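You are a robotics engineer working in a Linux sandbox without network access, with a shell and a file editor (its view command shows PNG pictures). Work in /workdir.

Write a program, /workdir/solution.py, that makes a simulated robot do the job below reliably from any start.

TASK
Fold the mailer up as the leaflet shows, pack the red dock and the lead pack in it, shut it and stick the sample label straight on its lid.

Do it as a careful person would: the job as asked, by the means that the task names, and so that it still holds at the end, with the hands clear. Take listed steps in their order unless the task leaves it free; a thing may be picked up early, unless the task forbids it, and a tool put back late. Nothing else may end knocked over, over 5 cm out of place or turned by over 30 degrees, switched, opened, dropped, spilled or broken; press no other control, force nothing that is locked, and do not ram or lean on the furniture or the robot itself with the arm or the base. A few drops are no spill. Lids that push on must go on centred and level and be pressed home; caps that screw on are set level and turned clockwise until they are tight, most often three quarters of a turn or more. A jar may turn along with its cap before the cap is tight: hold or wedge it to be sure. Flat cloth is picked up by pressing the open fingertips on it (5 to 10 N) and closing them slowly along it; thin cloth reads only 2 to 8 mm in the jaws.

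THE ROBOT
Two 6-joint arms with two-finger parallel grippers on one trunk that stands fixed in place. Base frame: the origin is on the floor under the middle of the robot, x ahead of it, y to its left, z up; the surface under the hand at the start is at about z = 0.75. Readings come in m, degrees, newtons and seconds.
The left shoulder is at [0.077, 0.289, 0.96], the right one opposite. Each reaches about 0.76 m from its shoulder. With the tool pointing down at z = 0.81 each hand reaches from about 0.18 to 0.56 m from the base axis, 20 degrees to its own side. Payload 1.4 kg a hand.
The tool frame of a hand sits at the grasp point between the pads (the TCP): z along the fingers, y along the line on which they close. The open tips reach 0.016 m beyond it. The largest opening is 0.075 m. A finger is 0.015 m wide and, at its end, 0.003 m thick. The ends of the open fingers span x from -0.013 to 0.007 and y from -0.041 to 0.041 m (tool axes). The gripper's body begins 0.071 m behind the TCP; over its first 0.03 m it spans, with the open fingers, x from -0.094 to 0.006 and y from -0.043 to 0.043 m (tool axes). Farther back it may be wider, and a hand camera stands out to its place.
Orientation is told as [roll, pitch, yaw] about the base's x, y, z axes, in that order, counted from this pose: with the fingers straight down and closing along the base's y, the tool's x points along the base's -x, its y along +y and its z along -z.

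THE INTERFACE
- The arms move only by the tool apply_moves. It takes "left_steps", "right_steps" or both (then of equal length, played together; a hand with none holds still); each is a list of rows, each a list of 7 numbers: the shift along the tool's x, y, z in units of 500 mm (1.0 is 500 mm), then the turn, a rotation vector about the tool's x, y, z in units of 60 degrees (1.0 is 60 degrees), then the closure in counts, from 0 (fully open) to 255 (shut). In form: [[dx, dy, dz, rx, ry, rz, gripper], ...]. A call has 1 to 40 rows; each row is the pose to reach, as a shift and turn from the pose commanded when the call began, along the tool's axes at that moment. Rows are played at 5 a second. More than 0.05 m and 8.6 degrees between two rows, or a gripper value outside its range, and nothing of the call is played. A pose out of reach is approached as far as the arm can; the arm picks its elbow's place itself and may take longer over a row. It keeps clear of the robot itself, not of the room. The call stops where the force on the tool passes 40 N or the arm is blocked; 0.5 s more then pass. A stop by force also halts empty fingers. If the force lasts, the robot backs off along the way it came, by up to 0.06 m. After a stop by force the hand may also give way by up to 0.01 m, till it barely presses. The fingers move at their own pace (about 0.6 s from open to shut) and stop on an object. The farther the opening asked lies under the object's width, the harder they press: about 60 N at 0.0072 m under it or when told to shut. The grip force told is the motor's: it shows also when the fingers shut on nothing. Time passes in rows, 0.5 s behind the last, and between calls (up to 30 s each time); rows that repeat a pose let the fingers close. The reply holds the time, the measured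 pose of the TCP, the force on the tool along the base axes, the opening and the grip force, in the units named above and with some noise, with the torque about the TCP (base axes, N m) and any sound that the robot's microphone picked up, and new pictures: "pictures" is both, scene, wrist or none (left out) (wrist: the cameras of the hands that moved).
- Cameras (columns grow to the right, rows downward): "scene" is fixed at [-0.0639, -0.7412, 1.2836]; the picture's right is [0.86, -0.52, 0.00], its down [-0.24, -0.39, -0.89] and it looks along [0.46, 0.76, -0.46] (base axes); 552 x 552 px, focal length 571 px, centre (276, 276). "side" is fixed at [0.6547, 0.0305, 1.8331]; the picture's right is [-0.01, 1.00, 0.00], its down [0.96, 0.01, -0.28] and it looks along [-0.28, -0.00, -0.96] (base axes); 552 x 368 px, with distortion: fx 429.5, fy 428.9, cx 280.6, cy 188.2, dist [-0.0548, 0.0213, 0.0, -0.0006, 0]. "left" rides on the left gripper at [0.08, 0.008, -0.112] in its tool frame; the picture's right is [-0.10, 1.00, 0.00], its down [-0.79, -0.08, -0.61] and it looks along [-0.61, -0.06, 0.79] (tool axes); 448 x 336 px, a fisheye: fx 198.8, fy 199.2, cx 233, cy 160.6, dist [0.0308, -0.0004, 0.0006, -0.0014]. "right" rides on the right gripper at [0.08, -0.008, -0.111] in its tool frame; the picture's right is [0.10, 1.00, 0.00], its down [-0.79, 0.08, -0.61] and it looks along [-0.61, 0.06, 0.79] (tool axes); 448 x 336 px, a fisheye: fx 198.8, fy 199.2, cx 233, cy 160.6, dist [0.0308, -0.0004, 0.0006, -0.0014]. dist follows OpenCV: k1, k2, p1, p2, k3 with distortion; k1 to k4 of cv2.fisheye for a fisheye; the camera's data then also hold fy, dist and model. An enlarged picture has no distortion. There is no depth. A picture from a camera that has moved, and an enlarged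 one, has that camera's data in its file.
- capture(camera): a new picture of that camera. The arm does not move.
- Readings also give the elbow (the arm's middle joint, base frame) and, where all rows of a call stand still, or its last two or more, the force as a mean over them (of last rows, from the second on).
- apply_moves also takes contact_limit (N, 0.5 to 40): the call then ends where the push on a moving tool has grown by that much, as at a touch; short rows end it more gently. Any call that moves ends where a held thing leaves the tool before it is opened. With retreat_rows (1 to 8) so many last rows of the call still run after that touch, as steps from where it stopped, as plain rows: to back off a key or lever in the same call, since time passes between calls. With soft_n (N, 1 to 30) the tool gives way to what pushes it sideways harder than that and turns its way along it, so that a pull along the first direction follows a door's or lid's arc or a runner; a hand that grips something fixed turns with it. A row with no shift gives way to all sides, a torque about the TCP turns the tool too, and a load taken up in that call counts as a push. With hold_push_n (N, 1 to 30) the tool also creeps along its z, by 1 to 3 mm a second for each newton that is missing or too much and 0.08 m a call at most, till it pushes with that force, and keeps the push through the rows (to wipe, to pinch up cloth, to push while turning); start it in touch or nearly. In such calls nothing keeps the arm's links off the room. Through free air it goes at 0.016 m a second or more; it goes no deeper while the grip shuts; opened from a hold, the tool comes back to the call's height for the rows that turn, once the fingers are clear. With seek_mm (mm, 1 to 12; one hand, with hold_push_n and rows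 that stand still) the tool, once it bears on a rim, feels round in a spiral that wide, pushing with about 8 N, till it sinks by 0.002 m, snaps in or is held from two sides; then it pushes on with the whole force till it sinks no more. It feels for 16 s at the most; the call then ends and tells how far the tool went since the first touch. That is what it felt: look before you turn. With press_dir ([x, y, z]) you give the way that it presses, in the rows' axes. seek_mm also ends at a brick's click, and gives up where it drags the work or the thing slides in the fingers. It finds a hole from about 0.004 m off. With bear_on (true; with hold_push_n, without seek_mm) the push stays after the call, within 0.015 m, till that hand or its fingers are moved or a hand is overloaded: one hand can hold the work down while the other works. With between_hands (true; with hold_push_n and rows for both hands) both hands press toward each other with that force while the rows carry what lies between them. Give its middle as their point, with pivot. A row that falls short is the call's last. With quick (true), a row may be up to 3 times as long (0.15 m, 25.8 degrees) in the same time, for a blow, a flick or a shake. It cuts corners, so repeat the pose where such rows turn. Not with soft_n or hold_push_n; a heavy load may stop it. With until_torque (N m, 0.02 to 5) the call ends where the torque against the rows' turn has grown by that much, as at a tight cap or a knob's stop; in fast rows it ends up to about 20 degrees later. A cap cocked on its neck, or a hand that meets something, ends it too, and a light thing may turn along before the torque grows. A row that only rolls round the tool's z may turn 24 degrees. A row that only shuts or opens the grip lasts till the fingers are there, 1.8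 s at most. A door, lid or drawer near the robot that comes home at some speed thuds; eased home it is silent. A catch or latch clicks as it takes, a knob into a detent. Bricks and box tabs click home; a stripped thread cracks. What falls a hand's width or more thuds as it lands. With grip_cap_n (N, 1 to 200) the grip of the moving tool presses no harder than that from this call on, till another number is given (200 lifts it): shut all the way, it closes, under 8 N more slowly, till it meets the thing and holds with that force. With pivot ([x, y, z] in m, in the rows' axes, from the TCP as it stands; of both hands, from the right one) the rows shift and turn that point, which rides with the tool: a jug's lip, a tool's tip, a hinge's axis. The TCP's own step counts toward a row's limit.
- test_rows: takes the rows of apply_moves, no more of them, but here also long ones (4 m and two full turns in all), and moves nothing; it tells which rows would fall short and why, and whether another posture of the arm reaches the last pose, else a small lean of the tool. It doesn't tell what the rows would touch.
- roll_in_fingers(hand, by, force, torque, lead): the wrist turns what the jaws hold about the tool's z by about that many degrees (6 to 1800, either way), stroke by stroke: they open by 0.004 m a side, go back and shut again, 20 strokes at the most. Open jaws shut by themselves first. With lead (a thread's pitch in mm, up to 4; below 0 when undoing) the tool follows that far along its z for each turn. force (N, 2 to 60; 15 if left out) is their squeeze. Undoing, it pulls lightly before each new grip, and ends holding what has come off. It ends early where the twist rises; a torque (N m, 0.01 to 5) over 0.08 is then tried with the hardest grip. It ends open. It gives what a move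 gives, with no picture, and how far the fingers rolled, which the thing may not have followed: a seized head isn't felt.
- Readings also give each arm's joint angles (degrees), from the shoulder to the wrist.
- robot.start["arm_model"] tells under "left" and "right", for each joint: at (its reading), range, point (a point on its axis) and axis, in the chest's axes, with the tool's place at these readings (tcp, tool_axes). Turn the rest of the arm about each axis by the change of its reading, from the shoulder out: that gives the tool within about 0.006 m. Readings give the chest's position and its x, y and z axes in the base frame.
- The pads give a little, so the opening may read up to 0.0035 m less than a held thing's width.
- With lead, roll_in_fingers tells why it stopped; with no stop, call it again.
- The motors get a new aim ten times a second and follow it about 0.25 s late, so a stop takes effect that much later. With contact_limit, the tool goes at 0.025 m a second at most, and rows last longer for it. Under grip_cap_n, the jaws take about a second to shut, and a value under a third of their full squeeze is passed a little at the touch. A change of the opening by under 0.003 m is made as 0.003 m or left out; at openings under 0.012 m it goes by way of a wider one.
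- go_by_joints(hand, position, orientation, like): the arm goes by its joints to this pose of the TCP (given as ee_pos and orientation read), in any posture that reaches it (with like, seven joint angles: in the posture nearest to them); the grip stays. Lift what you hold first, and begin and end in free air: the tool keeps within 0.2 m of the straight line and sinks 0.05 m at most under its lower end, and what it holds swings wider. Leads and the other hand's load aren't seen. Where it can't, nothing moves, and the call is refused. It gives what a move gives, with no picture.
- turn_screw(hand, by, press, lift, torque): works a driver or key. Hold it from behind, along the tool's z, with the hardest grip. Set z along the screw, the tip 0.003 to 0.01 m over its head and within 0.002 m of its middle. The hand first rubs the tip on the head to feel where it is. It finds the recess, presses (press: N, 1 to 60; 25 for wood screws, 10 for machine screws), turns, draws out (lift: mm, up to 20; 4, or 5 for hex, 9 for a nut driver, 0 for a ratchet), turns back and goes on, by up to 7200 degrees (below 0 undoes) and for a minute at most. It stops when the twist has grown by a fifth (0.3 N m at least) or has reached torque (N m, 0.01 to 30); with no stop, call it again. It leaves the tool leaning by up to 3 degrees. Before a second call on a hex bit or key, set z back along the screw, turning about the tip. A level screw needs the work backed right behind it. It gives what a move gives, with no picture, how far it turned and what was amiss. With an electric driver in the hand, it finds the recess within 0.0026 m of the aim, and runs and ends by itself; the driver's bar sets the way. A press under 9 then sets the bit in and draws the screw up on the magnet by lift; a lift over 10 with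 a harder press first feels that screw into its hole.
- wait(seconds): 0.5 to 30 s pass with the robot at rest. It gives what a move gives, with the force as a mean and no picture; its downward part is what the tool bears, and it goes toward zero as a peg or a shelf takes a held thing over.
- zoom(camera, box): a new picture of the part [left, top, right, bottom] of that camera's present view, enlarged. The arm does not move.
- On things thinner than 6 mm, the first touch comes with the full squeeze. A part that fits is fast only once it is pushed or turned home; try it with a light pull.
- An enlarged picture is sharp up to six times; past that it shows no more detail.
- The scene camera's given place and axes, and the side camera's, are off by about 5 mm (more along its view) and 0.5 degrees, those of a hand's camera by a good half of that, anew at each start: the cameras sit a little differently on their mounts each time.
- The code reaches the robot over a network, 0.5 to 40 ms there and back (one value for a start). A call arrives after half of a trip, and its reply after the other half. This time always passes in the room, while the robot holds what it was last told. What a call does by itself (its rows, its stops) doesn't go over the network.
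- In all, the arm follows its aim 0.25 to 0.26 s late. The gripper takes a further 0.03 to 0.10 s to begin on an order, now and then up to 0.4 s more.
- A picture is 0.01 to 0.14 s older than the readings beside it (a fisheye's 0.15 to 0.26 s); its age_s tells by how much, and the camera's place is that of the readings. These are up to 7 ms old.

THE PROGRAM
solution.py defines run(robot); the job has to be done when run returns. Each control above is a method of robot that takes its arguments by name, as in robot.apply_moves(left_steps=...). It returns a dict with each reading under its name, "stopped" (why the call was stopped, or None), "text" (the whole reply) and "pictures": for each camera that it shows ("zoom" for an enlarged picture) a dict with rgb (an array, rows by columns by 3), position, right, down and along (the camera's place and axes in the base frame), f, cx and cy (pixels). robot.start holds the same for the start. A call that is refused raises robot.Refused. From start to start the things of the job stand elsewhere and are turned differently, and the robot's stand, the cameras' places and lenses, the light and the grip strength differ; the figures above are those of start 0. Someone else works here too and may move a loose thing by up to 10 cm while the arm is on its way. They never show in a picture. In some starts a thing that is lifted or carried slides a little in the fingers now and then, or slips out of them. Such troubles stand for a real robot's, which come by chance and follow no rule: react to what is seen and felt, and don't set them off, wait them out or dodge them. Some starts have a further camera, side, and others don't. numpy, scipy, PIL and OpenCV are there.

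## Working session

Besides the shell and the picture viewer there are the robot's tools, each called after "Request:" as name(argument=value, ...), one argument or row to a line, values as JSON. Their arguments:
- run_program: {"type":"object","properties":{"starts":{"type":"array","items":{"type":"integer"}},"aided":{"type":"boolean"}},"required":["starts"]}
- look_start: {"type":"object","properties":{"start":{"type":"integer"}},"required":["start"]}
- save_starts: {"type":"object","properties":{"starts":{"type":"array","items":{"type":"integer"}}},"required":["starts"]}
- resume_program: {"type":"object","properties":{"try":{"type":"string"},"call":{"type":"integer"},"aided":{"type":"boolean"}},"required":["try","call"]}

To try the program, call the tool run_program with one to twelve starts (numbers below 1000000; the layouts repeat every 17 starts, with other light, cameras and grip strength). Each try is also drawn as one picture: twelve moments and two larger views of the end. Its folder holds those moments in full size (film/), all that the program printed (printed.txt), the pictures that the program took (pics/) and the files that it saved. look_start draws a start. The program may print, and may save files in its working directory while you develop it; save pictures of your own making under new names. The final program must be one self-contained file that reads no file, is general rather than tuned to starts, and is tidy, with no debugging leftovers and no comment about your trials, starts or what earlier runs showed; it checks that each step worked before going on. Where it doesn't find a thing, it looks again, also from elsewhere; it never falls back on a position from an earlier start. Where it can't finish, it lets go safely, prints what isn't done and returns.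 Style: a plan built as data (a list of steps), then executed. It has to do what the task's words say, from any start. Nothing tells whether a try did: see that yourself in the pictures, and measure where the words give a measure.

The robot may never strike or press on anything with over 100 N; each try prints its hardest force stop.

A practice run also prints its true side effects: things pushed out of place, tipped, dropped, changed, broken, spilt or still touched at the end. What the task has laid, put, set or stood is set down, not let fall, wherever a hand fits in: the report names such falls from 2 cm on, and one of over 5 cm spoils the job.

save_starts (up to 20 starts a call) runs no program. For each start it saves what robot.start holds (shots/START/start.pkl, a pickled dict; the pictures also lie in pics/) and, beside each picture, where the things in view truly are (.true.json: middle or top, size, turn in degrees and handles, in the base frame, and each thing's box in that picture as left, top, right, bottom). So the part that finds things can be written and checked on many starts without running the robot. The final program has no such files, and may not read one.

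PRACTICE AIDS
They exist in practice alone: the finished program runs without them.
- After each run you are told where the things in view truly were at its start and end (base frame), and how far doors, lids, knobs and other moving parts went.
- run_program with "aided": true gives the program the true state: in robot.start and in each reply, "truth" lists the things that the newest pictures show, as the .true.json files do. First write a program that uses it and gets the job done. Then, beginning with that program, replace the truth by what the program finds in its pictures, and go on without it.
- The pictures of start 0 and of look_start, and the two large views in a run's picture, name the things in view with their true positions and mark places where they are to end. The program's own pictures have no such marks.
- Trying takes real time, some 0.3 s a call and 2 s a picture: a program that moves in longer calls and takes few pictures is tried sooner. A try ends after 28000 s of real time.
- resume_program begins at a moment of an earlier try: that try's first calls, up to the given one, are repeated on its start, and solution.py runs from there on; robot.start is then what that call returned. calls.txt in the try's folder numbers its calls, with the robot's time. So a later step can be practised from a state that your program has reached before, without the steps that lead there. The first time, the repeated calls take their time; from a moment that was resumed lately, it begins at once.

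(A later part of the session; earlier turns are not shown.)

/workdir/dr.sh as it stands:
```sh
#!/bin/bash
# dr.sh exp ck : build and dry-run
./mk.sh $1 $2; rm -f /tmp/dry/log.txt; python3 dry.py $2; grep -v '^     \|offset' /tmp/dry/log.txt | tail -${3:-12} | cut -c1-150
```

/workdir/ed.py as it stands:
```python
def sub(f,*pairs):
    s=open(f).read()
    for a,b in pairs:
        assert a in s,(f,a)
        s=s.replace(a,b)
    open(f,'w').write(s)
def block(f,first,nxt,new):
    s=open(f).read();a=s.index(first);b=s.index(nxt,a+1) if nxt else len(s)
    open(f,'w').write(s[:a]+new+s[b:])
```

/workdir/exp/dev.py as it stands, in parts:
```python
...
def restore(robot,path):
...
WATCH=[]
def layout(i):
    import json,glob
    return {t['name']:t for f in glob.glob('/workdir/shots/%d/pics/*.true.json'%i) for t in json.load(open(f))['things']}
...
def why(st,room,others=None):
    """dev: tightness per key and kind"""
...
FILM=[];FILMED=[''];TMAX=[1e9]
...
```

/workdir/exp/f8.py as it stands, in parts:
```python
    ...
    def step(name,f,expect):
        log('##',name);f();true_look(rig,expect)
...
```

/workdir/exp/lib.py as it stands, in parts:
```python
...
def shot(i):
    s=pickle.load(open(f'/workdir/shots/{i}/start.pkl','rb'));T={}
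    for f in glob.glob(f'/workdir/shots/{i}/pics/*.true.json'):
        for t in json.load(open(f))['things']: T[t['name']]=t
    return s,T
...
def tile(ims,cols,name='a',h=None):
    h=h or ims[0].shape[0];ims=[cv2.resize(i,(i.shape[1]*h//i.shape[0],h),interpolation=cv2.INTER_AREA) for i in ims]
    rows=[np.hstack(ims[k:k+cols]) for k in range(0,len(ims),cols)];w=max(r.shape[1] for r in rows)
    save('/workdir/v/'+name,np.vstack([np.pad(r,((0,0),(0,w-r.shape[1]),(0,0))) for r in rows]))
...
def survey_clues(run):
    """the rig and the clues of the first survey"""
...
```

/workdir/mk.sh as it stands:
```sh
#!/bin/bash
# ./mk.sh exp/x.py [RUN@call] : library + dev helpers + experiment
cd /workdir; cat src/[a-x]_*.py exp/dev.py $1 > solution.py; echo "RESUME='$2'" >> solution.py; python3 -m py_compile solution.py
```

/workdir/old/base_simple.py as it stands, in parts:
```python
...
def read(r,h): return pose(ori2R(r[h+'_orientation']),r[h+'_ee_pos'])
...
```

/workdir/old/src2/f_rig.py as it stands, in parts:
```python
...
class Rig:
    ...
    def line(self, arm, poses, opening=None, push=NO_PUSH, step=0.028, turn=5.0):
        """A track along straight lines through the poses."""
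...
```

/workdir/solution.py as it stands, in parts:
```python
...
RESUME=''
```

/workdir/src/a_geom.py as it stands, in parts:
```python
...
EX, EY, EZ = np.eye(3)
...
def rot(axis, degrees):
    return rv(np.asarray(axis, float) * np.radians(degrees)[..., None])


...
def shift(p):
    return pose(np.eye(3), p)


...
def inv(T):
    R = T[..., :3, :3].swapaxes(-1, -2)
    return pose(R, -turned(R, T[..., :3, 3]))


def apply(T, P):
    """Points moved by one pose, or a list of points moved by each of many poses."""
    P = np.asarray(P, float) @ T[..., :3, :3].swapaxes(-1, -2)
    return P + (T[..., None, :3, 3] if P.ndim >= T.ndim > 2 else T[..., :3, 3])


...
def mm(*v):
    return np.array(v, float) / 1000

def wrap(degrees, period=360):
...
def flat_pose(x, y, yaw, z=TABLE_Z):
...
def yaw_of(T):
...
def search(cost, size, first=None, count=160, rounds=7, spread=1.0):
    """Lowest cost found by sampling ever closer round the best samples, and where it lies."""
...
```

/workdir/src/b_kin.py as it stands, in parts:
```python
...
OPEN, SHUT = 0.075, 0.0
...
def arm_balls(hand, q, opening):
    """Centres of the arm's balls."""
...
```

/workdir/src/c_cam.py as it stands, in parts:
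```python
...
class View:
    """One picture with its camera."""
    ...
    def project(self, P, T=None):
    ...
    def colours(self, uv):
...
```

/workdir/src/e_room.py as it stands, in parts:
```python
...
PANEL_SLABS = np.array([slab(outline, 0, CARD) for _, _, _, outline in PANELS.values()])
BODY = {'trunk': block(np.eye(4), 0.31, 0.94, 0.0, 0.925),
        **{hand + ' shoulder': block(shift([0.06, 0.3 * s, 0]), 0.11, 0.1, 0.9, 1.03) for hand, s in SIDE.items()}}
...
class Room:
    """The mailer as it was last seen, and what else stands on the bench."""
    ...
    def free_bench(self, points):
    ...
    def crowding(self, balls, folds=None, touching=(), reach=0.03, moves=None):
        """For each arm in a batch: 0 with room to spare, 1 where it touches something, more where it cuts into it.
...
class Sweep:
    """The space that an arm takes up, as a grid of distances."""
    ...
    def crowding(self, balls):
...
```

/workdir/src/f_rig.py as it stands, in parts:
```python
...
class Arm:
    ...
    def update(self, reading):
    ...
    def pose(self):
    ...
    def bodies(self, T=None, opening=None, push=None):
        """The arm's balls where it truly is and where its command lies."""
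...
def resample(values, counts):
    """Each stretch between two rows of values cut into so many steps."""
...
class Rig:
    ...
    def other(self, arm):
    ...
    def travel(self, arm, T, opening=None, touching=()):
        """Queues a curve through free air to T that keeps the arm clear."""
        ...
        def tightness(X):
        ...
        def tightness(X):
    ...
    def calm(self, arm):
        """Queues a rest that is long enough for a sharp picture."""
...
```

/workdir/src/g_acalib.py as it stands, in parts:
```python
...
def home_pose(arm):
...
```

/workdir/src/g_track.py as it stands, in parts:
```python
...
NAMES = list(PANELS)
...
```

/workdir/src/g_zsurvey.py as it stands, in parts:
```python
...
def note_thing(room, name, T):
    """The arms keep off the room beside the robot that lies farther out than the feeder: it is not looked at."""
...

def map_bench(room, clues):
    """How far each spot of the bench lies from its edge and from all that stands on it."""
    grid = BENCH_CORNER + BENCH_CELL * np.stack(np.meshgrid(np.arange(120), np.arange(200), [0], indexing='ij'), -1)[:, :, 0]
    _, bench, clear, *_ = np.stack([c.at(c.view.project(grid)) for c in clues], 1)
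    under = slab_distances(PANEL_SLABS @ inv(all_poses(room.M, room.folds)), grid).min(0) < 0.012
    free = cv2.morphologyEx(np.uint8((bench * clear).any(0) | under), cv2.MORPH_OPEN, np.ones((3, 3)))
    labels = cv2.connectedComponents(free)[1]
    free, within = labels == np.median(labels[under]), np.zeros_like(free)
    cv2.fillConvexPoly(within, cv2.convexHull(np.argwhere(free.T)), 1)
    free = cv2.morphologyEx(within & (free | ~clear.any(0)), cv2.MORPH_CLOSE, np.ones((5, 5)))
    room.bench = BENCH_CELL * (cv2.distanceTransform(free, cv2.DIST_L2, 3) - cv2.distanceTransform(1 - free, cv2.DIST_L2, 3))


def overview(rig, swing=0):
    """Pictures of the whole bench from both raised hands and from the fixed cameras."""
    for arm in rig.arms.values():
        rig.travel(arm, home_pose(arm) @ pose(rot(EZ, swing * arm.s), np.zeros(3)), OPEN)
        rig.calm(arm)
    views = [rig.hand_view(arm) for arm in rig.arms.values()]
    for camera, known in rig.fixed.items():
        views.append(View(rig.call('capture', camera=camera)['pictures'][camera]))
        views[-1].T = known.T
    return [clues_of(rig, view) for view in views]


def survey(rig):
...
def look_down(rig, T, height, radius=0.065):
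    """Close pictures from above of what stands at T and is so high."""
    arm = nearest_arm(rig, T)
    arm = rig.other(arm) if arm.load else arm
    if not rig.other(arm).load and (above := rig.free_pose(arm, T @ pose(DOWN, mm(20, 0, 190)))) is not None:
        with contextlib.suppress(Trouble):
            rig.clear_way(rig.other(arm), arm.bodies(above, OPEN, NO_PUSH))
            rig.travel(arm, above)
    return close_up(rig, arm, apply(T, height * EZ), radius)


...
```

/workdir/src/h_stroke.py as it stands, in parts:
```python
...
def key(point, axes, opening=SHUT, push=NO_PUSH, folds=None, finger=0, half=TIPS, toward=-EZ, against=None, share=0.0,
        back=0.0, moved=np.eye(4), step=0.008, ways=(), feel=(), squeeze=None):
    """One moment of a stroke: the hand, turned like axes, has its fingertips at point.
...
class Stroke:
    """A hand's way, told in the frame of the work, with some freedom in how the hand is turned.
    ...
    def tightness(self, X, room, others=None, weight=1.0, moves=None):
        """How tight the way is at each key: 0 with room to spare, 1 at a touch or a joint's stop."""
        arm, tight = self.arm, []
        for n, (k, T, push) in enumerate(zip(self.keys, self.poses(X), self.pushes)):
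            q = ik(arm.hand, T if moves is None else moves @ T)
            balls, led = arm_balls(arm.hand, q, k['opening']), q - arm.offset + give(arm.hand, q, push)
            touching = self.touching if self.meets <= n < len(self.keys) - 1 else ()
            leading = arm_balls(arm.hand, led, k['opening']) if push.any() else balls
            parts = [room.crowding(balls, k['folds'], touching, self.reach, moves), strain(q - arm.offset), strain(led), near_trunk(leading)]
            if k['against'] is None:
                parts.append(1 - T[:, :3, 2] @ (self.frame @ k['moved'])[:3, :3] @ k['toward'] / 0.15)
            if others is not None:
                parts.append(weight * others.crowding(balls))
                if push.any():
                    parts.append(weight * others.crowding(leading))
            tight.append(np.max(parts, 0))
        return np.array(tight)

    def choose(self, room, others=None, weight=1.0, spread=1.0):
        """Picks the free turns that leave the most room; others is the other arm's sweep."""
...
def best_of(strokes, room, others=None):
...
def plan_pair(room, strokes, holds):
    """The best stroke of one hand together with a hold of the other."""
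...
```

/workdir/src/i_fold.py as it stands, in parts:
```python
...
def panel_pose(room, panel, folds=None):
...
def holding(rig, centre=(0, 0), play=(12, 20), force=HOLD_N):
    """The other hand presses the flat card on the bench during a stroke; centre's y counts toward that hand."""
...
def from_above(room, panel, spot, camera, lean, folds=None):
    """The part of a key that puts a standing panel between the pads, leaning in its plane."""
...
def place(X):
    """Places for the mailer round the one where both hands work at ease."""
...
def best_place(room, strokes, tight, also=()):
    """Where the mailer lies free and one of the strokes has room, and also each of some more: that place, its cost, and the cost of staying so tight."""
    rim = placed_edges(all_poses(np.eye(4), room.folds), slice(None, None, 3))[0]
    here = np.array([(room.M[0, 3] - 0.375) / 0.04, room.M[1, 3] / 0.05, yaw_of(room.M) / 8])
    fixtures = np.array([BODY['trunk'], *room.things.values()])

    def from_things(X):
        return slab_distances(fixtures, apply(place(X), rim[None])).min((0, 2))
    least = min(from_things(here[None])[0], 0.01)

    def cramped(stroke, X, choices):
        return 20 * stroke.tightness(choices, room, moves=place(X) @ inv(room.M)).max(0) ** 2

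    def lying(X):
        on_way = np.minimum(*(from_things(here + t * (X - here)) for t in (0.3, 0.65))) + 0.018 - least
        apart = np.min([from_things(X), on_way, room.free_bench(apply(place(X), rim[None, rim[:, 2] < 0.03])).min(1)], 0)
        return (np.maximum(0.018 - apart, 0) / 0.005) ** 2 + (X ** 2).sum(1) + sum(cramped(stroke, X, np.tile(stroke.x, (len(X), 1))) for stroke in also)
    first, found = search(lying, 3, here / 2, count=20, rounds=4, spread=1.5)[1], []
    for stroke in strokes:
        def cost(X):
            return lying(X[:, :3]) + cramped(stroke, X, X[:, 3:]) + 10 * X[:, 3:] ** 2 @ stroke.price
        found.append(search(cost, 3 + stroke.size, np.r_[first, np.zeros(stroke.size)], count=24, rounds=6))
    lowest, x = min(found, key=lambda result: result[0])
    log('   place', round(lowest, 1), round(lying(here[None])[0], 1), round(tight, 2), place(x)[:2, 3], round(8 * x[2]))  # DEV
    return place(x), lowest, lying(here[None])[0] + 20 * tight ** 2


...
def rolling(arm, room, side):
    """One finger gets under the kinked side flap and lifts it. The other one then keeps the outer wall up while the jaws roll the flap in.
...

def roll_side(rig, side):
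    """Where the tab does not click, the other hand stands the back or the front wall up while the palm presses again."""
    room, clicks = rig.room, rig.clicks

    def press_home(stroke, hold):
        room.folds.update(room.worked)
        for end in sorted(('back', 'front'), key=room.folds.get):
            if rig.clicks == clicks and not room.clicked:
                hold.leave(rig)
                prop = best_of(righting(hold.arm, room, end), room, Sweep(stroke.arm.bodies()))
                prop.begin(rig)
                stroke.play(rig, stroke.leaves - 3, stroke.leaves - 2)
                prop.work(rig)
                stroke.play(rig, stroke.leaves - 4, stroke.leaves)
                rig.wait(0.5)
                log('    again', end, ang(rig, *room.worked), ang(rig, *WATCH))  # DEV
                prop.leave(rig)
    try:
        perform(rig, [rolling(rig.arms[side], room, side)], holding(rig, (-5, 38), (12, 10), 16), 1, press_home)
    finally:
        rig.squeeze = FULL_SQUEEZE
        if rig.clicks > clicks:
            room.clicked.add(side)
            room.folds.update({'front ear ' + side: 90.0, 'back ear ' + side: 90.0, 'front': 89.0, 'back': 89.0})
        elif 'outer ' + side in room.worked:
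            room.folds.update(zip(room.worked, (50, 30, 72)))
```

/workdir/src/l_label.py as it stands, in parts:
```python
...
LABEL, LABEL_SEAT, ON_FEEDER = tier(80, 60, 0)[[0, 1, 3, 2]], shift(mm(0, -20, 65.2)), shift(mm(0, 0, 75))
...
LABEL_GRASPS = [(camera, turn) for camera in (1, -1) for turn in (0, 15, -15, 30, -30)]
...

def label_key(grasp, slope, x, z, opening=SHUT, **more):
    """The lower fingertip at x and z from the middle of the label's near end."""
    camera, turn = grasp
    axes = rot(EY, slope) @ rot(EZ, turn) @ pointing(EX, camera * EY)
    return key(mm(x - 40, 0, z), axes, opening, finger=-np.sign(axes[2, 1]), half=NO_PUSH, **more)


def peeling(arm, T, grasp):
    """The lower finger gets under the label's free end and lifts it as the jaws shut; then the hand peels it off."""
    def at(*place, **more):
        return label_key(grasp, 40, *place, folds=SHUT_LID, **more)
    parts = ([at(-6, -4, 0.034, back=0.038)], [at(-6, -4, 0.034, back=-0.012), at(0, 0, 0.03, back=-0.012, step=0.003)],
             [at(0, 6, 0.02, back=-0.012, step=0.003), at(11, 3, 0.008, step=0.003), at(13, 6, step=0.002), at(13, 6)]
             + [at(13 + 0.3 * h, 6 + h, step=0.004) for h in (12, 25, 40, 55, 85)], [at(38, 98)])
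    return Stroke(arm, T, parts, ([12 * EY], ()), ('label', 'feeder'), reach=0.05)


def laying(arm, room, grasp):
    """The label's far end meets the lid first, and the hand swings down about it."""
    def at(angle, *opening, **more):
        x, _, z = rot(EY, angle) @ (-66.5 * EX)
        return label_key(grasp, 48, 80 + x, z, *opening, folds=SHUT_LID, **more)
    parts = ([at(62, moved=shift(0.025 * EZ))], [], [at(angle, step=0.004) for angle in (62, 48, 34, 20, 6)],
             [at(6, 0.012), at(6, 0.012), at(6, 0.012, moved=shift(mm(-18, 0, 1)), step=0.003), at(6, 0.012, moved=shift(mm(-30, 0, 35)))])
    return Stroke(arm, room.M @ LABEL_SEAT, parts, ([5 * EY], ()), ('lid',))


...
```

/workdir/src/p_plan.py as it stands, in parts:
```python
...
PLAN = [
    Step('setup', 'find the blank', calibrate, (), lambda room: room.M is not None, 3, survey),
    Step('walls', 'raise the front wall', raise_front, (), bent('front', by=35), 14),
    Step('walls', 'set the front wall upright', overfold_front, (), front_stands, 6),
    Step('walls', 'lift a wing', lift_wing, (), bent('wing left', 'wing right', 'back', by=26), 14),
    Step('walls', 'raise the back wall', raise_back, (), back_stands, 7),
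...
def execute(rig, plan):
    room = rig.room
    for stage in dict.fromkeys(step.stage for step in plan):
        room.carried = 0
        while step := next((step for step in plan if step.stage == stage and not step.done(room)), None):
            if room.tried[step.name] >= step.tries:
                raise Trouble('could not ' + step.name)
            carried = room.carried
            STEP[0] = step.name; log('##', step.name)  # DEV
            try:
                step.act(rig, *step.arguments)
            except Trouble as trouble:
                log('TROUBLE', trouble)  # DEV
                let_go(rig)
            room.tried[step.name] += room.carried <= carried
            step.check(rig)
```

```bash
cd /workdir && cat > /tmp/e3.py <<'EOF'
from ed import *
f='src/i_fold.py'
block(f,'    least = min(from_things','    first, found = search(lying','''    apart_here = from_things(here[None])[0]

    def cramped(stroke, X, choices):
        return 20 * stroke.tightness(choices, room, moves=place(X) @ inv(room.M)).max(0) ** 2

    def lying(X):
        on_way = [from_things(here + t * (X - here)) + max(0.022 - apart_here - 0.025 * t, 0) for t in (0.15, 0.3, 0.5, 0.75)]
        apart = np.min([from_things(X), *on_way], 0)
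        from_edge = room.free_bench(apply(place(X), rim[None, rim[:, 2] < 0.03])).min(1)
        lacking = np.maximum([(0.022 - apart) / 0.008, (0.01 - apart) / 0.002, (0.018 - from_edge) / 0.005], 0)
        return (lacking ** 2).sum(0) + (X ** 2).sum(1) + sum(cramped(stroke, X, np.tile(stroke.x, (len(X), 1))) for stroke in also)
''')
sub(f,("slice(None, None, 3))[0]\n    here","slice(None, None, 2))[0]\n    here"),
("""def roll_side(rig, side):""",'''def gripping_front(rig, force=14):
    """The other hand takes the front wall from above and bears down on it during a stroke."""
    def hold(stroke):
        room, arm, holds, states = rig.room, rig.other(stroke.arm), [], [k['folds'] for k in stroke.keys]
        for camera in (EY, -EY):
            def at(folds=None, **more):
                return key(**from_above(room, 'front', mm(-94, arm.s * 36, 0.8), camera, -0.5 * arm.s * EY, folds), **more)
            parts = ([at(opening=0.024, back=back) for back in (0.06, 0.0)], [at()] * 4 + [at(push=-force * EZ)],
                     [at(folds, push=-force * EZ) for folds in states[stroke.works:stroke.leaves][::-4]],
                     [at(states[-1])] + [at(states[-1], opening=0.024, back=back, step=0.01) for back in (0.0, 0.0, 0.06)])
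            holds.append(Stroke(arm, room.M, parts, ([12 * panel_pose(room, 'front')[:3, 2]], ()), ('front',), [mm(0, 6, 0)], 0.04))
        return best_of(holds, room, Sweep(stroke.bodies()))
    return hold


def roll_side(rig, side):'''),
("room, side)], holding(rig, (-5, 38), (12, 10), 16), 1, press_home)","room, side)], gripping_front(rig) if room.clicked else holding(rig, (-5, 38), (12, 10), 16), 1, press_home)"))
f='src/g_zsurvey.py'
sub(f,("""        rig.travel(arm, home_pose(arm) @ pose(rot(EZ, swing * arm.s), np.zeros(3)), OPEN)
        rig.calm(arm)
""","""        with contextlib.suppress(Trouble):
            rig.travel(arm, home_pose(arm) @ pose(rot(EZ, swing * arm.s), np.zeros(3)), None if arm.load else OPEN)
            rig.calm(arm)
"""),("""    map_bench(room, clues)


def close""","""    if room.bench is None:
        map_bench(room, clues)


def close"""))
sub('src/p_plan.py',("""            step.check(rig)
""","""            step.check(rig)
            if room.carried > carried and len(room.clicked) < 2:
                survey(rig)
"""))
EOF
PYTHONPATH=. python3 /tmp/e3.py
for s in 46 48 51 53 54 55; do echo $s $(grep -B1 '^## roll in the right' runs/081_start$s/log.txt | grep -o '== @[0-9]*\|M .*' | tr '\n' ' '); done
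cat > exp/m2.py <<'EOF'
def main(robot):
    rig=restore(robot,RESUME)[0]
    WATCH[:]=['front','back'];TMAX[0]=1500;FILM[:]=['scene']
    execute(rig,[s._replace(tries=2) for s in PLAN if s.name=='roll in the right wall'])
EOF
```

```text
46 == @361 M 398 10 -7 == @371 M 405 72 -5
48 == @399 M 400 -4 -8
51 == @370 M 411 5 8 == @380 M 397 -1 1 == @390 M 394 5 -1 == @395 M 394 5 -1 == @400 M 394 6 -1 == @405 M 394 5 -1
53 == @371 M 393 -40 -6 == @381 M 404 -15 2 == @406 M 402 -17 2
54 == @336 M 395 -38 -12 == @346 M 399 46 -3
55 == @337 M 450 17 8 == @347 M 405 36 0 == @373 M 401 39 -2
```

```bash
cd /workdir && for r in 46@361 48@399 51@370 53@371 54@336 55@337; do echo $r; ./dr.sh exp/m2.py 081_start$r 30 | grep 'plan\|place\|key\|TROUBLE\|rror' | head -5; done; sed -n '/^== @381/,/^== @406/p' runs/081_start53/log.txt | cut -c1-130 | tail -22 | grep -v near
```

```text
46@361
   plan right 2 0.69 [0. 0. 0.] 0.39 [-2.   0.9]
   place 5.1 1.8 0.69 [0.41  0.002] -10
   plan left 0.0 [0.]
   plan right 1 0.53 [0. 0. 0.] 0.43 [-2.1  0.8]
48@399
   plan right 0 0.48 [0. 0. 0.] 0.15 [-1.4  0.7]
51@370
   plan right 3 0.81 [0. 0. 0.] 0.08 [-0.7  0.1]
   place 0.5 1.7 0.0 [ 0.391 -0.001] 4
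53@371
   plan right 3 0.95 [0. 0. 0.] 0.08 [-1.3  0.7]
   place 1.0 1.4 0.95 [0.399 0.004] 4
   plan left 0.0 [0.]
   plan right 0 0.48 [0. 0. 0.] 0.27 [-1.   0.3]
54@336
   plan right 3 0.72 [0.3 0.  0.1] 0.21 [-1.5  1. ]
   place 1.9 3.1 0.72 [0.397 0.054] -2
   plan left 0.0 [0.]
   plan right 0 0.32 [0. 0. 0.] 0.2 [-1.5  1.1]
55@337
   plan right 0 0.13 [0. 0. 0.] 0.18 [-1.5  1.1]
== @381 t633 q0.78/1 back=90 BEL=90 BER=89 front=90 FEL=90 FER=87 IL=90 IR=23 lid=-52 OL=90 TL=90 TR=2 WR=37 M 404 -15 2
## roll in the right wall
   plan right 1 0.34 [0. 0. 0.] 0.56 [-0.5  0.8  0.6 -1.1 -1.1]
     4 @385 [-2. -4. -4.] [0. 0.] 12/11/40 [4, 12, 48] 91/88 w 0 0
     5 @386 [-0.  1.  1.] [-0.4 -0.9] 28/11/38 [26, 12, 44] 91/88 w 0 0
     6 @387 [1. 4. 4.] [-0.3 -0.8] 49/12/42 [50, 12, 42] 91/88 w 30 30
     7 @388 [-0. -0. -1.] [ 0.3 -0.2] 72/12/41 [72, 12, 42] 91/88 w 64 64
     8 @389 [ 3. -2. -0.] [ 0.3 -0.5] 90/12/42 [86, 12, 48] 91/88 w 64 64
     9 @390 [ 3. -2.  0.] [-0.2] 90/17/59 [90, 12, 61] 91/88 w 58 58
     10 @391 [ 3. -2.  3.] [-0.1] 90/17/80 [90, 12, 79] 91/88 w 52 52
     11 @392 [ 5. -2.  1.] [0.4] 90/16/100 [90, 12, 100] 91/88 w 46 46
     12 @393 [ 5. -1.  1.] [0.7] 90/14/128 [90, 12, 125] 91/88 w 35 36
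     13 @394 [ 4. -2. -1.] [1.] 90/20/139 [90, 32, 125] 91/88 w 25 26
     14 @395 [ 4. -5.  1.] [0.8] 90/54/126 [90, 55, 125] 91/88 w 6 2
     15 @396 [ 6. -1. -1.] [] 90/55/125 [90, 90, 90] 91/88 w 6 2
     16 @397 [ 5. -1. -3.] [] 90/55/124 [90, 90, 90] 91/88 w 6 2
     17 @398 [ 5. -1.  2.] [] 90/58/122 [90, 90, 90] 91/88 w 6 2
     18 @399 [11.  2.  9.] [] 90/66/114 [90, 90, 90] 91/88 w 6 2
== @406 t672 q0.75/1 back=90 BEL=90 BER=77(90?) front=90 FEL=90 FER=87 IL=90 IR=76(73) lid=-61(-51?) OL=90 OR=51 TL=90 TR=35(38) W
```

```bash
cd /workdir && cat > /tmp/t1.py <<'EOF'
exec(open('/workdir/exp/lib.py').read())
log=print
class R: start=shot(3)[0];Refused=Exception
for r in sys.argv[1:]:
    rig,_=restore(R,'081_start'+r);room=rig.room
    s=rolling(rig.right,room,'right');st,h=plan_pair(room,[s],gripping_front(rig));print(s.tight)
    why(st,room,Sweep(h.bodies()));why(h,room,Sweep(st.bodies()))
    print(st.tightness(st.x[None],room).ravel().round(1))
EOF
python3 /tmp/t1.py 51@370 53@371 | cut -c1-150
```

```text
   plan right 3 0.81 [0. 0. 0.] 0.08 [-0.7  0.1]
0.0
why right [0. 0. 0.]
  key 11 room 0.0  strain 0.0  other 0.7
  key 12 room 0.0  strain 0.0  other 0.6
  key 13 room 0.0  strain 0.0  other 0.8
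  key 15 room 0.0  strain 0.0  other 0.5
  key 16 room 0.0  strain 0.0  other 0.6
  key 17 room 0.0  strain 0.0  other 0.6
  key 18 room 0.0  strain 0.0  other 0.6
  key 19 room 0.0  strain 0.0  other 0.4
  key 21 room 0.0  strain 0.0  other 0.8
why left [-0.7  0.1]
[0. 0. 0. 0. 0. 0. 0. 0. 0. 0. 0. 0. 0. 0. 0. 0. 0. 0. 0. 0. 0. 0.]
   plan right 3 0.95 [0. 0. 0.] 0.08 [-1.3  0.7]
0.9543692297405668
why right [0. 0. 0.]
why left [-1.3  0.7]
[0. 0. 0. 0. 0. 0. 0. 0. 0. 0. 0. 0. 0. 0. 0. 0. 0. 0. 1. 0. 0. 0.]
```

```bash
cd /workdir && cat > /tmp/e4.py <<'EOF'
from ed import *
sub('src/h_stroke.py',("leading = arm_balls(arm.hand, led, k['opening']) if push.any() else balls","leading = arm_balls(arm.hand, led, k['opening'])"),
("""                parts.append(weight * others.crowding(balls))
                if push.any():
                    parts.append(weight * others.crowding(leading))
""","""                parts += [weight * others.crowding(balls), weight * others.crowding(leading)]
"""))
sub('src/i_fold.py',("[at(opening=0.024, back=back) for back in (0.06, 0.0)], [at()] * 4","[at(opening=0.024, back=back) for back in (0.04, 0.0)], [at()] * 4"),
("[at(states[-1], opening=0.024, back=back, step=0.01) for back in (0.0, 0.0, 0.06)]","[at(states[-1], opening=0.024, back=back, step=0.01) for back in (0.0, 0.0, 0.04)]"))
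EOF
PYTHONPATH=. python3 /tmp/e4.py; python3 /tmp/t1.py 51@370 46@361 48@399 54@336 55@337| grep plan
cat > exp/t_peel.py <<'EOF'
exec(open('/workdir/exp/lib.py').read())
log=print
class R: start=shot(3)[0];Refused=Exception
for run in sys.argv[1:]:
    A=pickle.load(open('/workdir/runs/%s/auto.pkl'%run,'rb'));n=min(n for n in A if pickle.loads(A[n])[4]['bench'] is not None)
    rig,_=restore(R,'%s@%d'%(run,n));room=rig.room;T=room.places['label'];room.M=None
    print(run,(T[:2,3]*1e3).round(),yaw_of(T).round())
    S=[peeling(rig.left,T@ON_FEEDER,g).choose(room) for g in LABEL_GRASPS];print([(g,round(float(s.tight),1)) for g,s in zip(LABEL_GRASPS,S)])
    for c in (0,5):
        s=min(S[c:c+5],key=lambda s:s.tight);s.keys=s.keys[:3]+s.keys[5:6]+s.keys[-1:];why(s,room);print(s.tightness(s.x[None],room).ravel().round(1))
EOF
python3 exp/t_peel.py 081_start55 081_start56 074_start44 | cut -c1-200
```

```text
   plan right 0 0.49 [0. 0. 0.] 0.28 [-1.   0.3]
   plan right 2 0.69 [0. 0. 0.] 0.39 [-2.   0.9]
   plan right 0 0.47 [0. 0. 0.] 0.14 [-1.4  0.7]
   plan right 3 0.72 [ 0.3 -0.   0.1] 0.22 [-1.6  0.9]
   plan right 0 0.13 [0. 0. 0.] 0.18 [-1.5  1.1]
081_start55 [315. 403.] -11.0
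[((1, 0), 2.4), ((1, 15), 1.7), ((1, -15), 4.0), ((1, 30), 1.7), ((1, -30), 5.4), ((-1, 0), 0.9), ((-1, 15), 1.3), ((-1, -15), 1.3), ((-1, 30), 1.5), ((-1, -30), 1.8)]
why left [3.2]Traceback (most recent call last):
  File "/workdir/exp/t_peel.py", line 10, in <module>
    s=min(S[c:c+5],key=lambda s:s.tight);s.keys=s.keys[:3]+s.keys[5:6]+s.keys[-1:];why(s,room);print(s.tightness(s.x[None],room).ravel().round(1))
                                                                                   ~~~^^^^^^^^
  File "<string>", line 102, in why
  File "/workdir/src/a_geom.py", line 61, in inv
    R = T[..., :3, :3].swapaxes(-1, -2)
        ~^^^^^^^^^^^^^
TypeError: 'NoneType' object is not subscriptable
```

```bash
cd /workdir && sed -i 's/room.M=None/room.M=flat_pose(0,0,0);room.folds={}/' exp/t_peel.py && python3 exp/t_peel.py 081_start55 081_start56 074_start44 | cut -c1-200; python3 - <<'EOF'
exec(open('/workdir/exp/lib.py').read())
for i in range(17):
    t=layout(i).get('sample label');print(i,(np.array(t['centre'][:2])*1e3).round(),round(wrap(t['yaw']+90,180)),end='; ')
EOF
```

```text
081_start55 [315. 403.] -11.0
[((1, 0), 2.4), ((1, 15), 1.7), ((1, -15), 4.0), ((1, 30), 1.7), ((1, -30), 5.4), ((-1, 0), 0.9), ((-1, 15), 1.3), ((-1, -15), 1.3), ((-1, 30), 1.5), ((-1, -30), 1.8)]
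why left [3.2]
  key 0 room 1.7 ball58@[144. 284. 293.] strain 0.6 [ 11. -34. 170.  15. 120. -91.] other 0.0
  key 1 room 1.2 ball59@[152. 299. 291.] strain 0.8 [   1.   -9.  173.  -17.  115. -100.] other 0.0
  key 2 room 1.0 ball59@[155. 298. 294.] strain 0.7 [   1.  -10.  172.  -15.  115. -100.] other 0.0
  key 3 room 1.3 ball59@[146. 296. 301.] strain 0.7 [  3. -15. 172.  -8. 116. -98.] other 0.0
[1.7 1.2 1.  1.3 0. ]
why left [3.7]
  key 0 room 0.5 ball56@[213. 496. 326.] strain 0.0  other 0.0
[0.9 0.  0.  0.  0. ]
081_start56 [292. 475.] 30.0
[((1, 0), 1.1), ((1, 15), 1.0), ((1, -15), 2.1), ((1, 30), 0.1), ((1, -30), 2.7), ((-1, 0), 2.3), ((-1, 15), 2.1), ((-1, -15), 2.4), ((-1, 30), 1.5), ((-1, -30), 3.2)]
why left [2.4]
[0.  0.1 0.  0.  0. ]
why left [4.]
[1.1 1.5 1.3 1.4 0. ]
074_start44 [219. 476.] -2.0
[((1, 0), 5.6), ((1, 15), 5.7), ((1, -15), 5.8), ((1, 30), 5.5), ((1, -30), 4.8), ((-1, 0), 2.0), ((-1, 15), 5.6), ((-1, -15), 1.7), ((-1, 30), 5.9), ((-1, -30), 1.2)]
why left [-0.2]
  key 0 room 4.8 ball56@[  7. 613. 212.] strain 2.5 [-100.   27.  123.   80.   55.  137.] other 0.0
  key 1 room 4.1 ball34@[ 84. 446. 125.] strain 3.0 [-92.  26. 132.  67.  50. 143.] other 0.0
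  key 2 room 4.1 ball34@[ 90. 446. 129.] strain 3.1 [-91.  26. 132.  67.  49. 144.] other 0.0
  key 3 room 3.6 ball34@[ 95. 451. 141.] strain 3.1 [-92.  27. 131.  69.  50. 143.] other 0.0
  key 4 room 2.9 ball58@[ 79. 583. 338.] strain 3.6 [-86.  11. 125.  87.  46. 149.] other 0.0
[4.8 4.1 4.1 3.6 3.6]
why left [3.5]
  key 0 room 1.2 ball62@[104. 557. 413.] strain 0.0  other 0.0
  key 4 room 0.0  strain 0.4 [-72.  23. 103.  80.  59.   1.] other 0.0
[1.2 1.2 1.1 0.6 0.4]
0 [466. 320.] 20; 1 [560. 380.] -48; 2 [545. 189.] -19; 3 [351. 412.] -22; 4 [297. 415.] -9; 5 [277. 476.] 30; 6 [334. 440.] -22; 7 [460. 447.] 33; 8 [439. 223.] -22; 9 [396. 390.] 30; 10 [218. 475.] -1; 11 [424. 238.] 10; 12 [412. 490.] 6; 13 [302. 393.] 38; 14 [478. 387.] -27; 15 [384. 352.] -11; 16 [ 47. 607.] 58; 
```

```bash
cd /workdir && cat > exp/t_peel2.py <<'EOF'
exec(open('/workdir/exp/lib.py').read())
class R: start=shot(3)[0];Refused=Exception
rig,_=restore(R,'081_start46@361');a=rig.left;a.offset*=0
TURNS=(-90,-75,-60,-45,-30,-15,0,15,30,45,60,75,90)
print('turns',TURNS)
for L in range(17):
    t=layout(L)['sample label'];T=flat_pose(*t['centre'][:2],wrap(t['yaw']+90,180)+180*(L==99))
    room=Room();note_thing(room,'label',T);out=[]
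    for c in (1,-1):
        for xs in ((0,.5,-.5,1,-1),(2,4)):
            out.append(''.join(str(min(9,int(10*peeling(a,T@ON_FEEDER,(c,u)).tightness(np.array(xs,float)[:,None],room).max(0).min()))) for u in TURNS))
    print('L%2d'%L,*out)
room=rig.room;room.things={};room.folds.update(dict.fromkeys(NAMES[1:],90.))
for x,y,yaw in ((.39,0,0),(.39,.08,0),(.39,0,-25),(.39,.08,-25),(.39,0,20)):
    room.M=flat_pose(x,y,yaw)
    print(x,y,yaw,*[''.join(str(min(9,int(10*laying(a,room,(c,u)).tightness(np.array([[0.],[2],[-2]]),room).max(0).min()))) for u in TURNS) for c in (1,-1)])
EOF
python3 exp/t_peel2.py
```

```text
turns (-90, -75, -60, -45, -30, -15, 0, 15, 30, 45, 60, 75, 90)
L 0 9999900000999 9999900001999 9999900999999 9999900999999
L 1 9999999999999 9999999999999 9999999990059 9999999900069
L 2 9999400000999 9999400000999 9999990000999 9999920000999
L 3 9999999999999 9999999999999 9999999999999 9999999009999
L 4 9999999999999 9999999999999 9999999999999 9999999999999
L 5 9999999998999 9999999900999 9999999999999 9999999999999
L 6 9999999999999 9999999999999 9999999999999 9999979029999
L 7 9999100000999 9999200000999 9999400299999 9999900399999
L 8 9999920000999 9999910000999 9999996000999 9999990000999
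L 9 9999400000999 9999600000999 9999900999999 9999900899999
L10 9999999999999 9999999999999 9999999999999 9999999999999
L11 9999800000999 9999010001999 9999912999999 9999901999999
L12 9999995000999 9999994000999 9999990000099 9999990000099
L13 9999999910999 9999999000999 9999999999999 9999999999999
L14 9999999941999 9999999986999 9999999900059 9999999000069
L15 9999995510999 9999992000999 9999999083999 9999993000999
L16 9999999999999 9999999999999 9999999999999 9999049999999
0.39 0 0 9700000099999 9999999999999
0.39 0.08 0 9700000009999 9999599999999
0.39 0 -25 9700000007999 9999000999999
0.39 0.08 -25 9960000006999 9999000199999
0.39 0 20 9800000999999 9999999999999
```

```bash
cd /workdir && cat > /tmp/e5.py <<'EOF'
from ed import *
sub('src/l_label.py',("def peeling(arm, T, grasp):","def peeling(arm, T, grasp, slope=40):"),("label_key(grasp, 40,","label_key(grasp, slope,"),
("def laying(arm, room, grasp):","def laying(arm, room, grasp, slope=48):"),("label_key(grasp, 48,","label_key(grasp, slope,"))
EOF
PYTHONPATH=. python3 /tmp/e5.py; cat > exp/t_peel2.py <<'EOF'
exec(open('/workdir/exp/lib.py').read())
class R: start=shot(3)[0];Refused=Exception
rig,_=restore(R,'081_start46@361');a=rig.left;a.offset*=0
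TURNS=(-45,-30,-15,0,15,30,45);Z=np.zeros((1,1))
def d(s,room): return str(min(9,int(10*s.tightness(Z,room).max())))
print('turns',TURNS,'slopes 45 60 70 80 | c=-1')
for L in (1,3,4,5,6,10,12,13,14,15,16):
    t=layout(L)['sample label'];T=flat_pose(*t['centre'][:2],wrap(t['yaw']+90,180))
    room=Room();note_thing(room,'label',T)
    print('L%2d'%L,' | '.join(' '.join(''.join(d(peeling(a,T@ON_FEEDER,(c,u),sl),room) for u in TURNS) for sl in (45,60,70,80)) for c in (1,-1)))
room=rig.room;room.things={};room.folds.update(dict.fromkeys(NAMES[1:],90.))
for x,y,yaw in ((.39,0,0),(.39,.08,0),(.36,.14,0),(.39,0,-12),(.36,.08,-12),(.36,.14,-12),(.39,0,-25)):
    room.M=flat_pose(x,y,yaw)
    print(' | '.join(' '.join(''.join(d(laying(a,room,(c,u),sl),room) for u in TURNS) for sl in (45,60,70,80)) for c in (1,-1)),x,y,yaw)
EOF
python3 exp/t_peel2.py
```

```text
turns (-45, -30, -15, 0, 15, 30, 45) slopes 45 60 70 80 | c=-1
L 1 9999999 9999999 9999999 9999999 | 9999992 9999920 9999000 9999000
L 3 9999999 9999999 9999997 9999999 | 9999999 9999109 9940000 9900000
L 4 9999999 9999999 9999977 9999409 | 9999999 9999999 9960379 9300000
L 5 9999999 9999941 9992207 9900009 | 9999999 9999999 9999999 9997919
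L 6 9999999 9999999 9999999 9999999 | 9999999 9999559 9820008 9900000
L10 9999999 9999999 9999999 9999999 | 9999999 9999999 9999999 9999999
L12 9995000 9995001 9994007 9992009 | 9992000 9995000 9990000 9920000
L13 9999990 9999201 9994007 9950009 | 9999999 9999999 9999999 9993999
L14 9999963 9999996 9999998 9999999 | 9999900 9999000 9991000 9990000
L15 9999990 9992001 9991007 9990009 | 9999999 9999000 9990000 9920000
L16 9999999 9999999 9999999 9999999 | 9999999 9079999 9907999 9990699
0000099 0000099 0000999 0000999 | 9999999 9999999 9999999 9999999 0.39 0 0
1000009 0000029 0000099 0000199 | 9499999 9699999 9799999 9799999 0.39 0.08 0
9933109 0000009 0000009 0000049 | 9999999 9069999 9069999 9059999 0.36 0.14 0
0000009 0000079 0000099 0000999 | 9379999 9499999 9499999 9489999 0.39 0 -12
8457999 0000009 0000009 0000069 | 9339999 9029999 9029999 9018999 0.36 0.08 -12
9977999 0000005 0000003 0000008 | 9399999 9001999 9000999 9000899 0.36 0.14 -12
0000359 0000009 0000009 0000099 | 9301999 9001999 9001999 9000799 0.39 0 -25
```

```bash
cd /workdir && cat > /tmp/t2.py <<'EOF'
exec(open('/workdir/exp/lib.py').read())
rig,clues=survey_clues('074_start44');ims=[]
C=np.array([[.155,.2,.925],[.155,.47,.925],[-.155,.47,.925],[.155,.47,.925],[.155,.47,.75]])
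for c in clues:
    if c.cam in('left','side'):
        V=c.view;k=3 if c.cam=='side' else 1.5;im=cv2.resize(V.rgb,None,fx=k,fy=k,interpolation=cv2.INTER_CUBIC)
        uv=(V.project(resample(C,[8]*4))+.5)*k;cv2.polylines(im,[np.int32(uv)],False,(255,0,0),1)
        if c.cam=='side': u,v=np.int32(V.project([.15,.42,.85])*k);im=im[max(v-250,0):v+250,max(u-300,0):u+300]
        ims.append(im)
tile(ims[:2],2,h=480)
EOF
rm -f v/a.png; python3 /tmp/t2.py
```

```text
(no output)
```

View /workdir/v/a.png

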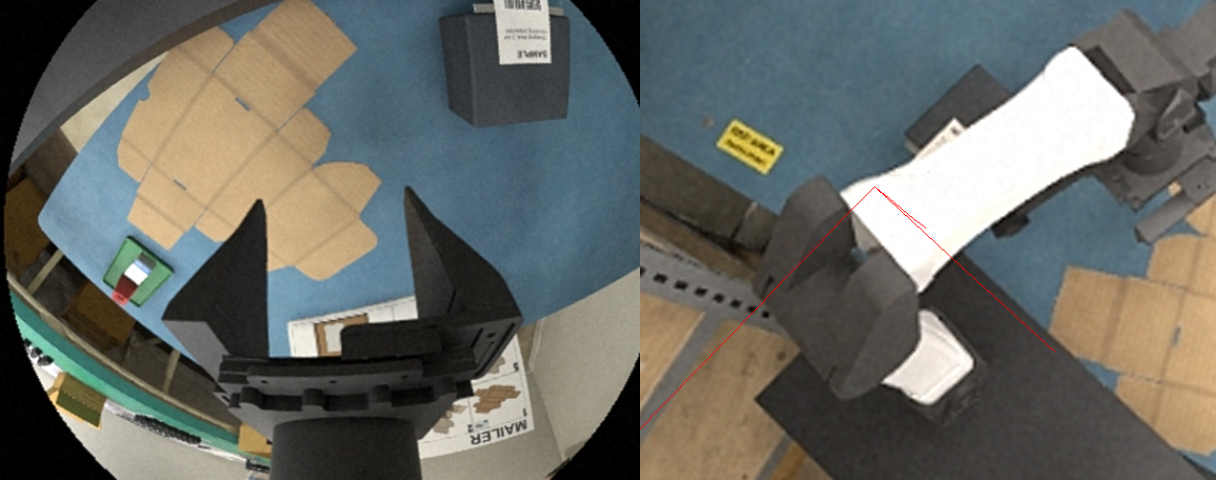

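```bash
cd /workdir && head -c 1200 exp/t_self.py; cat > /tmp/t2.py <<'EOF'
exec(open('/workdir/exp/lib.py').read())
ims=[]
for i in (0,3,4,6,10,16):
    s,T=shot(i);V=View(s['pictures']['side'])
    xs,ys=np.arange(.3,-.2,-.0015),np.arange(.65,.15,-.0015)
    g=np.stack(np.meshgrid(xs,ys,[.92],indexing='ij'),-1)[:,:,0];im=np.uint8(np.clip(V.colours(V.project(g))*1.3,0,255)).copy()
    P=lambda x,y:(int((.65-y)/.0015),int((.3-x)/.0015))
    cv2.rectangle(im,P(.155,.47),P(-.155,0),(255,0,0),1);cv2.line(im,P(.2,.4),P(.17,.4),(255,255,0),1);ims.append(im)
tile(ims,3)
EOF
rm -f v/a.png; python3 /tmp/t2.py
```

```text
exec(open('/workdir/exp/lib.py').read())
names=['F%d'%i for i in range(len(FINGER))]*2+['H%d'%i for i in range(len(HAND))]+['L%d.%d'%(j,i) for j,b in LINKS.items() for i in range(len(b))]
for run in sorted(glob.glob('/workdir/runs/074_start*'))+['/workdir/runs/062_start25']:
    ev={int(l.split()[1]):l.strip()[-75:] for l in open(run+'/log.txt') if "robot's body" in l}
    A=pickle.load(open(run+'/auto.pkl','rb'));rows=[]
    for n in sorted(A):
        _,arms,*_=pickle.loads(A[n])
        B={h:arm_balls(h,a['command'],a['sent_opening']) for h,a in arms.items()}
        Q={h:arm_balls(h,a['q'],a['width']) for h,a in arms.items()}
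        out=[]
        for L,R in((B['left'],B['right']),(B['left'],Q['right']),(Q['left'],B['right'])):
            d=norm(L[:,None]-R)-RADII[:,None]-RADII;i,j=np.unravel_index(d.argmin(),d.shape);out.append((round(d.min()*1e3),names[i],names[j]))
        tr=[]
        for h in B:
            d=slab_distances(np.array(list(BODY.values())),B[h][:-4]).min(0)-RADII[:-4];tr.append((round(d.min()*1e3),names[d.argmin()],(B[h][d.argmin()]*1e3).round()))
        rows.append((n,out,min(tr,key=lambda t:t[0])))
    print(run[-11:])
    for n,out,tr in rows:
        
```

View /workdir/v/a.png

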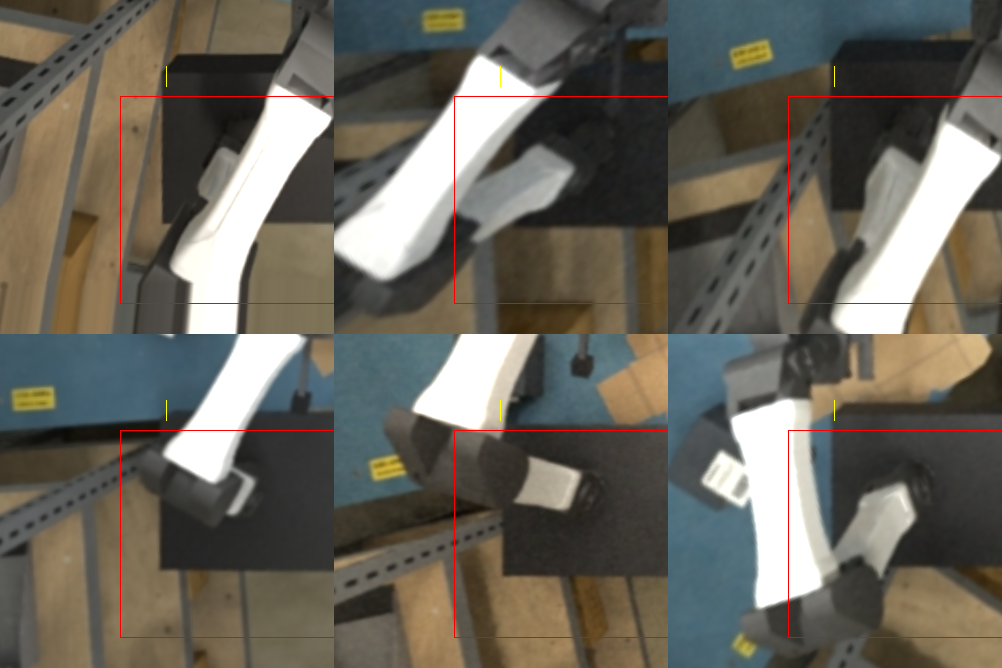

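```bash
cd /workdir && python3 - <<'EOF'
from ed import *
sub('src/e_room.py',("block(np.eye(4), 0.31, 0.94, 0.0, 0.925)","block(shift(0.055 * EX), 0.2, 0.81, 0.0, 0.925)"))
EOF
python3 exp/t_peel2.py | head -12
```

```text
turns (-45, -30, -15, 0, 15, 30, 45) slopes 45 60 70 80 | c=-1
L 1 9999999 9999999 9999999 9999999 | 9999992 9999920 9999000 9999000
L 3 9999999 9999999 9999997 9999999 | 9999999 9999109 9940000 9900000
L 4 9999999 9999999 9999977 9999409 | 9999999 9999999 9960379 9300000
L 5 9999999 9999431 9942007 9900009 | 9999999 9999999 9995459 9900009
L 6 9999999 9999999 9999999 9999999 | 9999999 9999559 9820008 9900000
L10 9999999 9999999 9999999 9999999 | 9999999 9999999 9659999 9639999
L12 9995000 9995001 9994007 9992009 | 9992000 9995000 9990000 9920000
L13 9999990 9999201 9864007 9700009 | 9999999 9999999 9999999 9993999
L14 9999963 9999996 9999998 9999999 | 9999900 9999000 9991000 9990000
L15 9999990 9992001 9991007 9990009 | 9999999 9999000 9990000 9920000
L16 9999999 9999899 9999707 9999609 | 9005999 9000029 9900000 9990000
```

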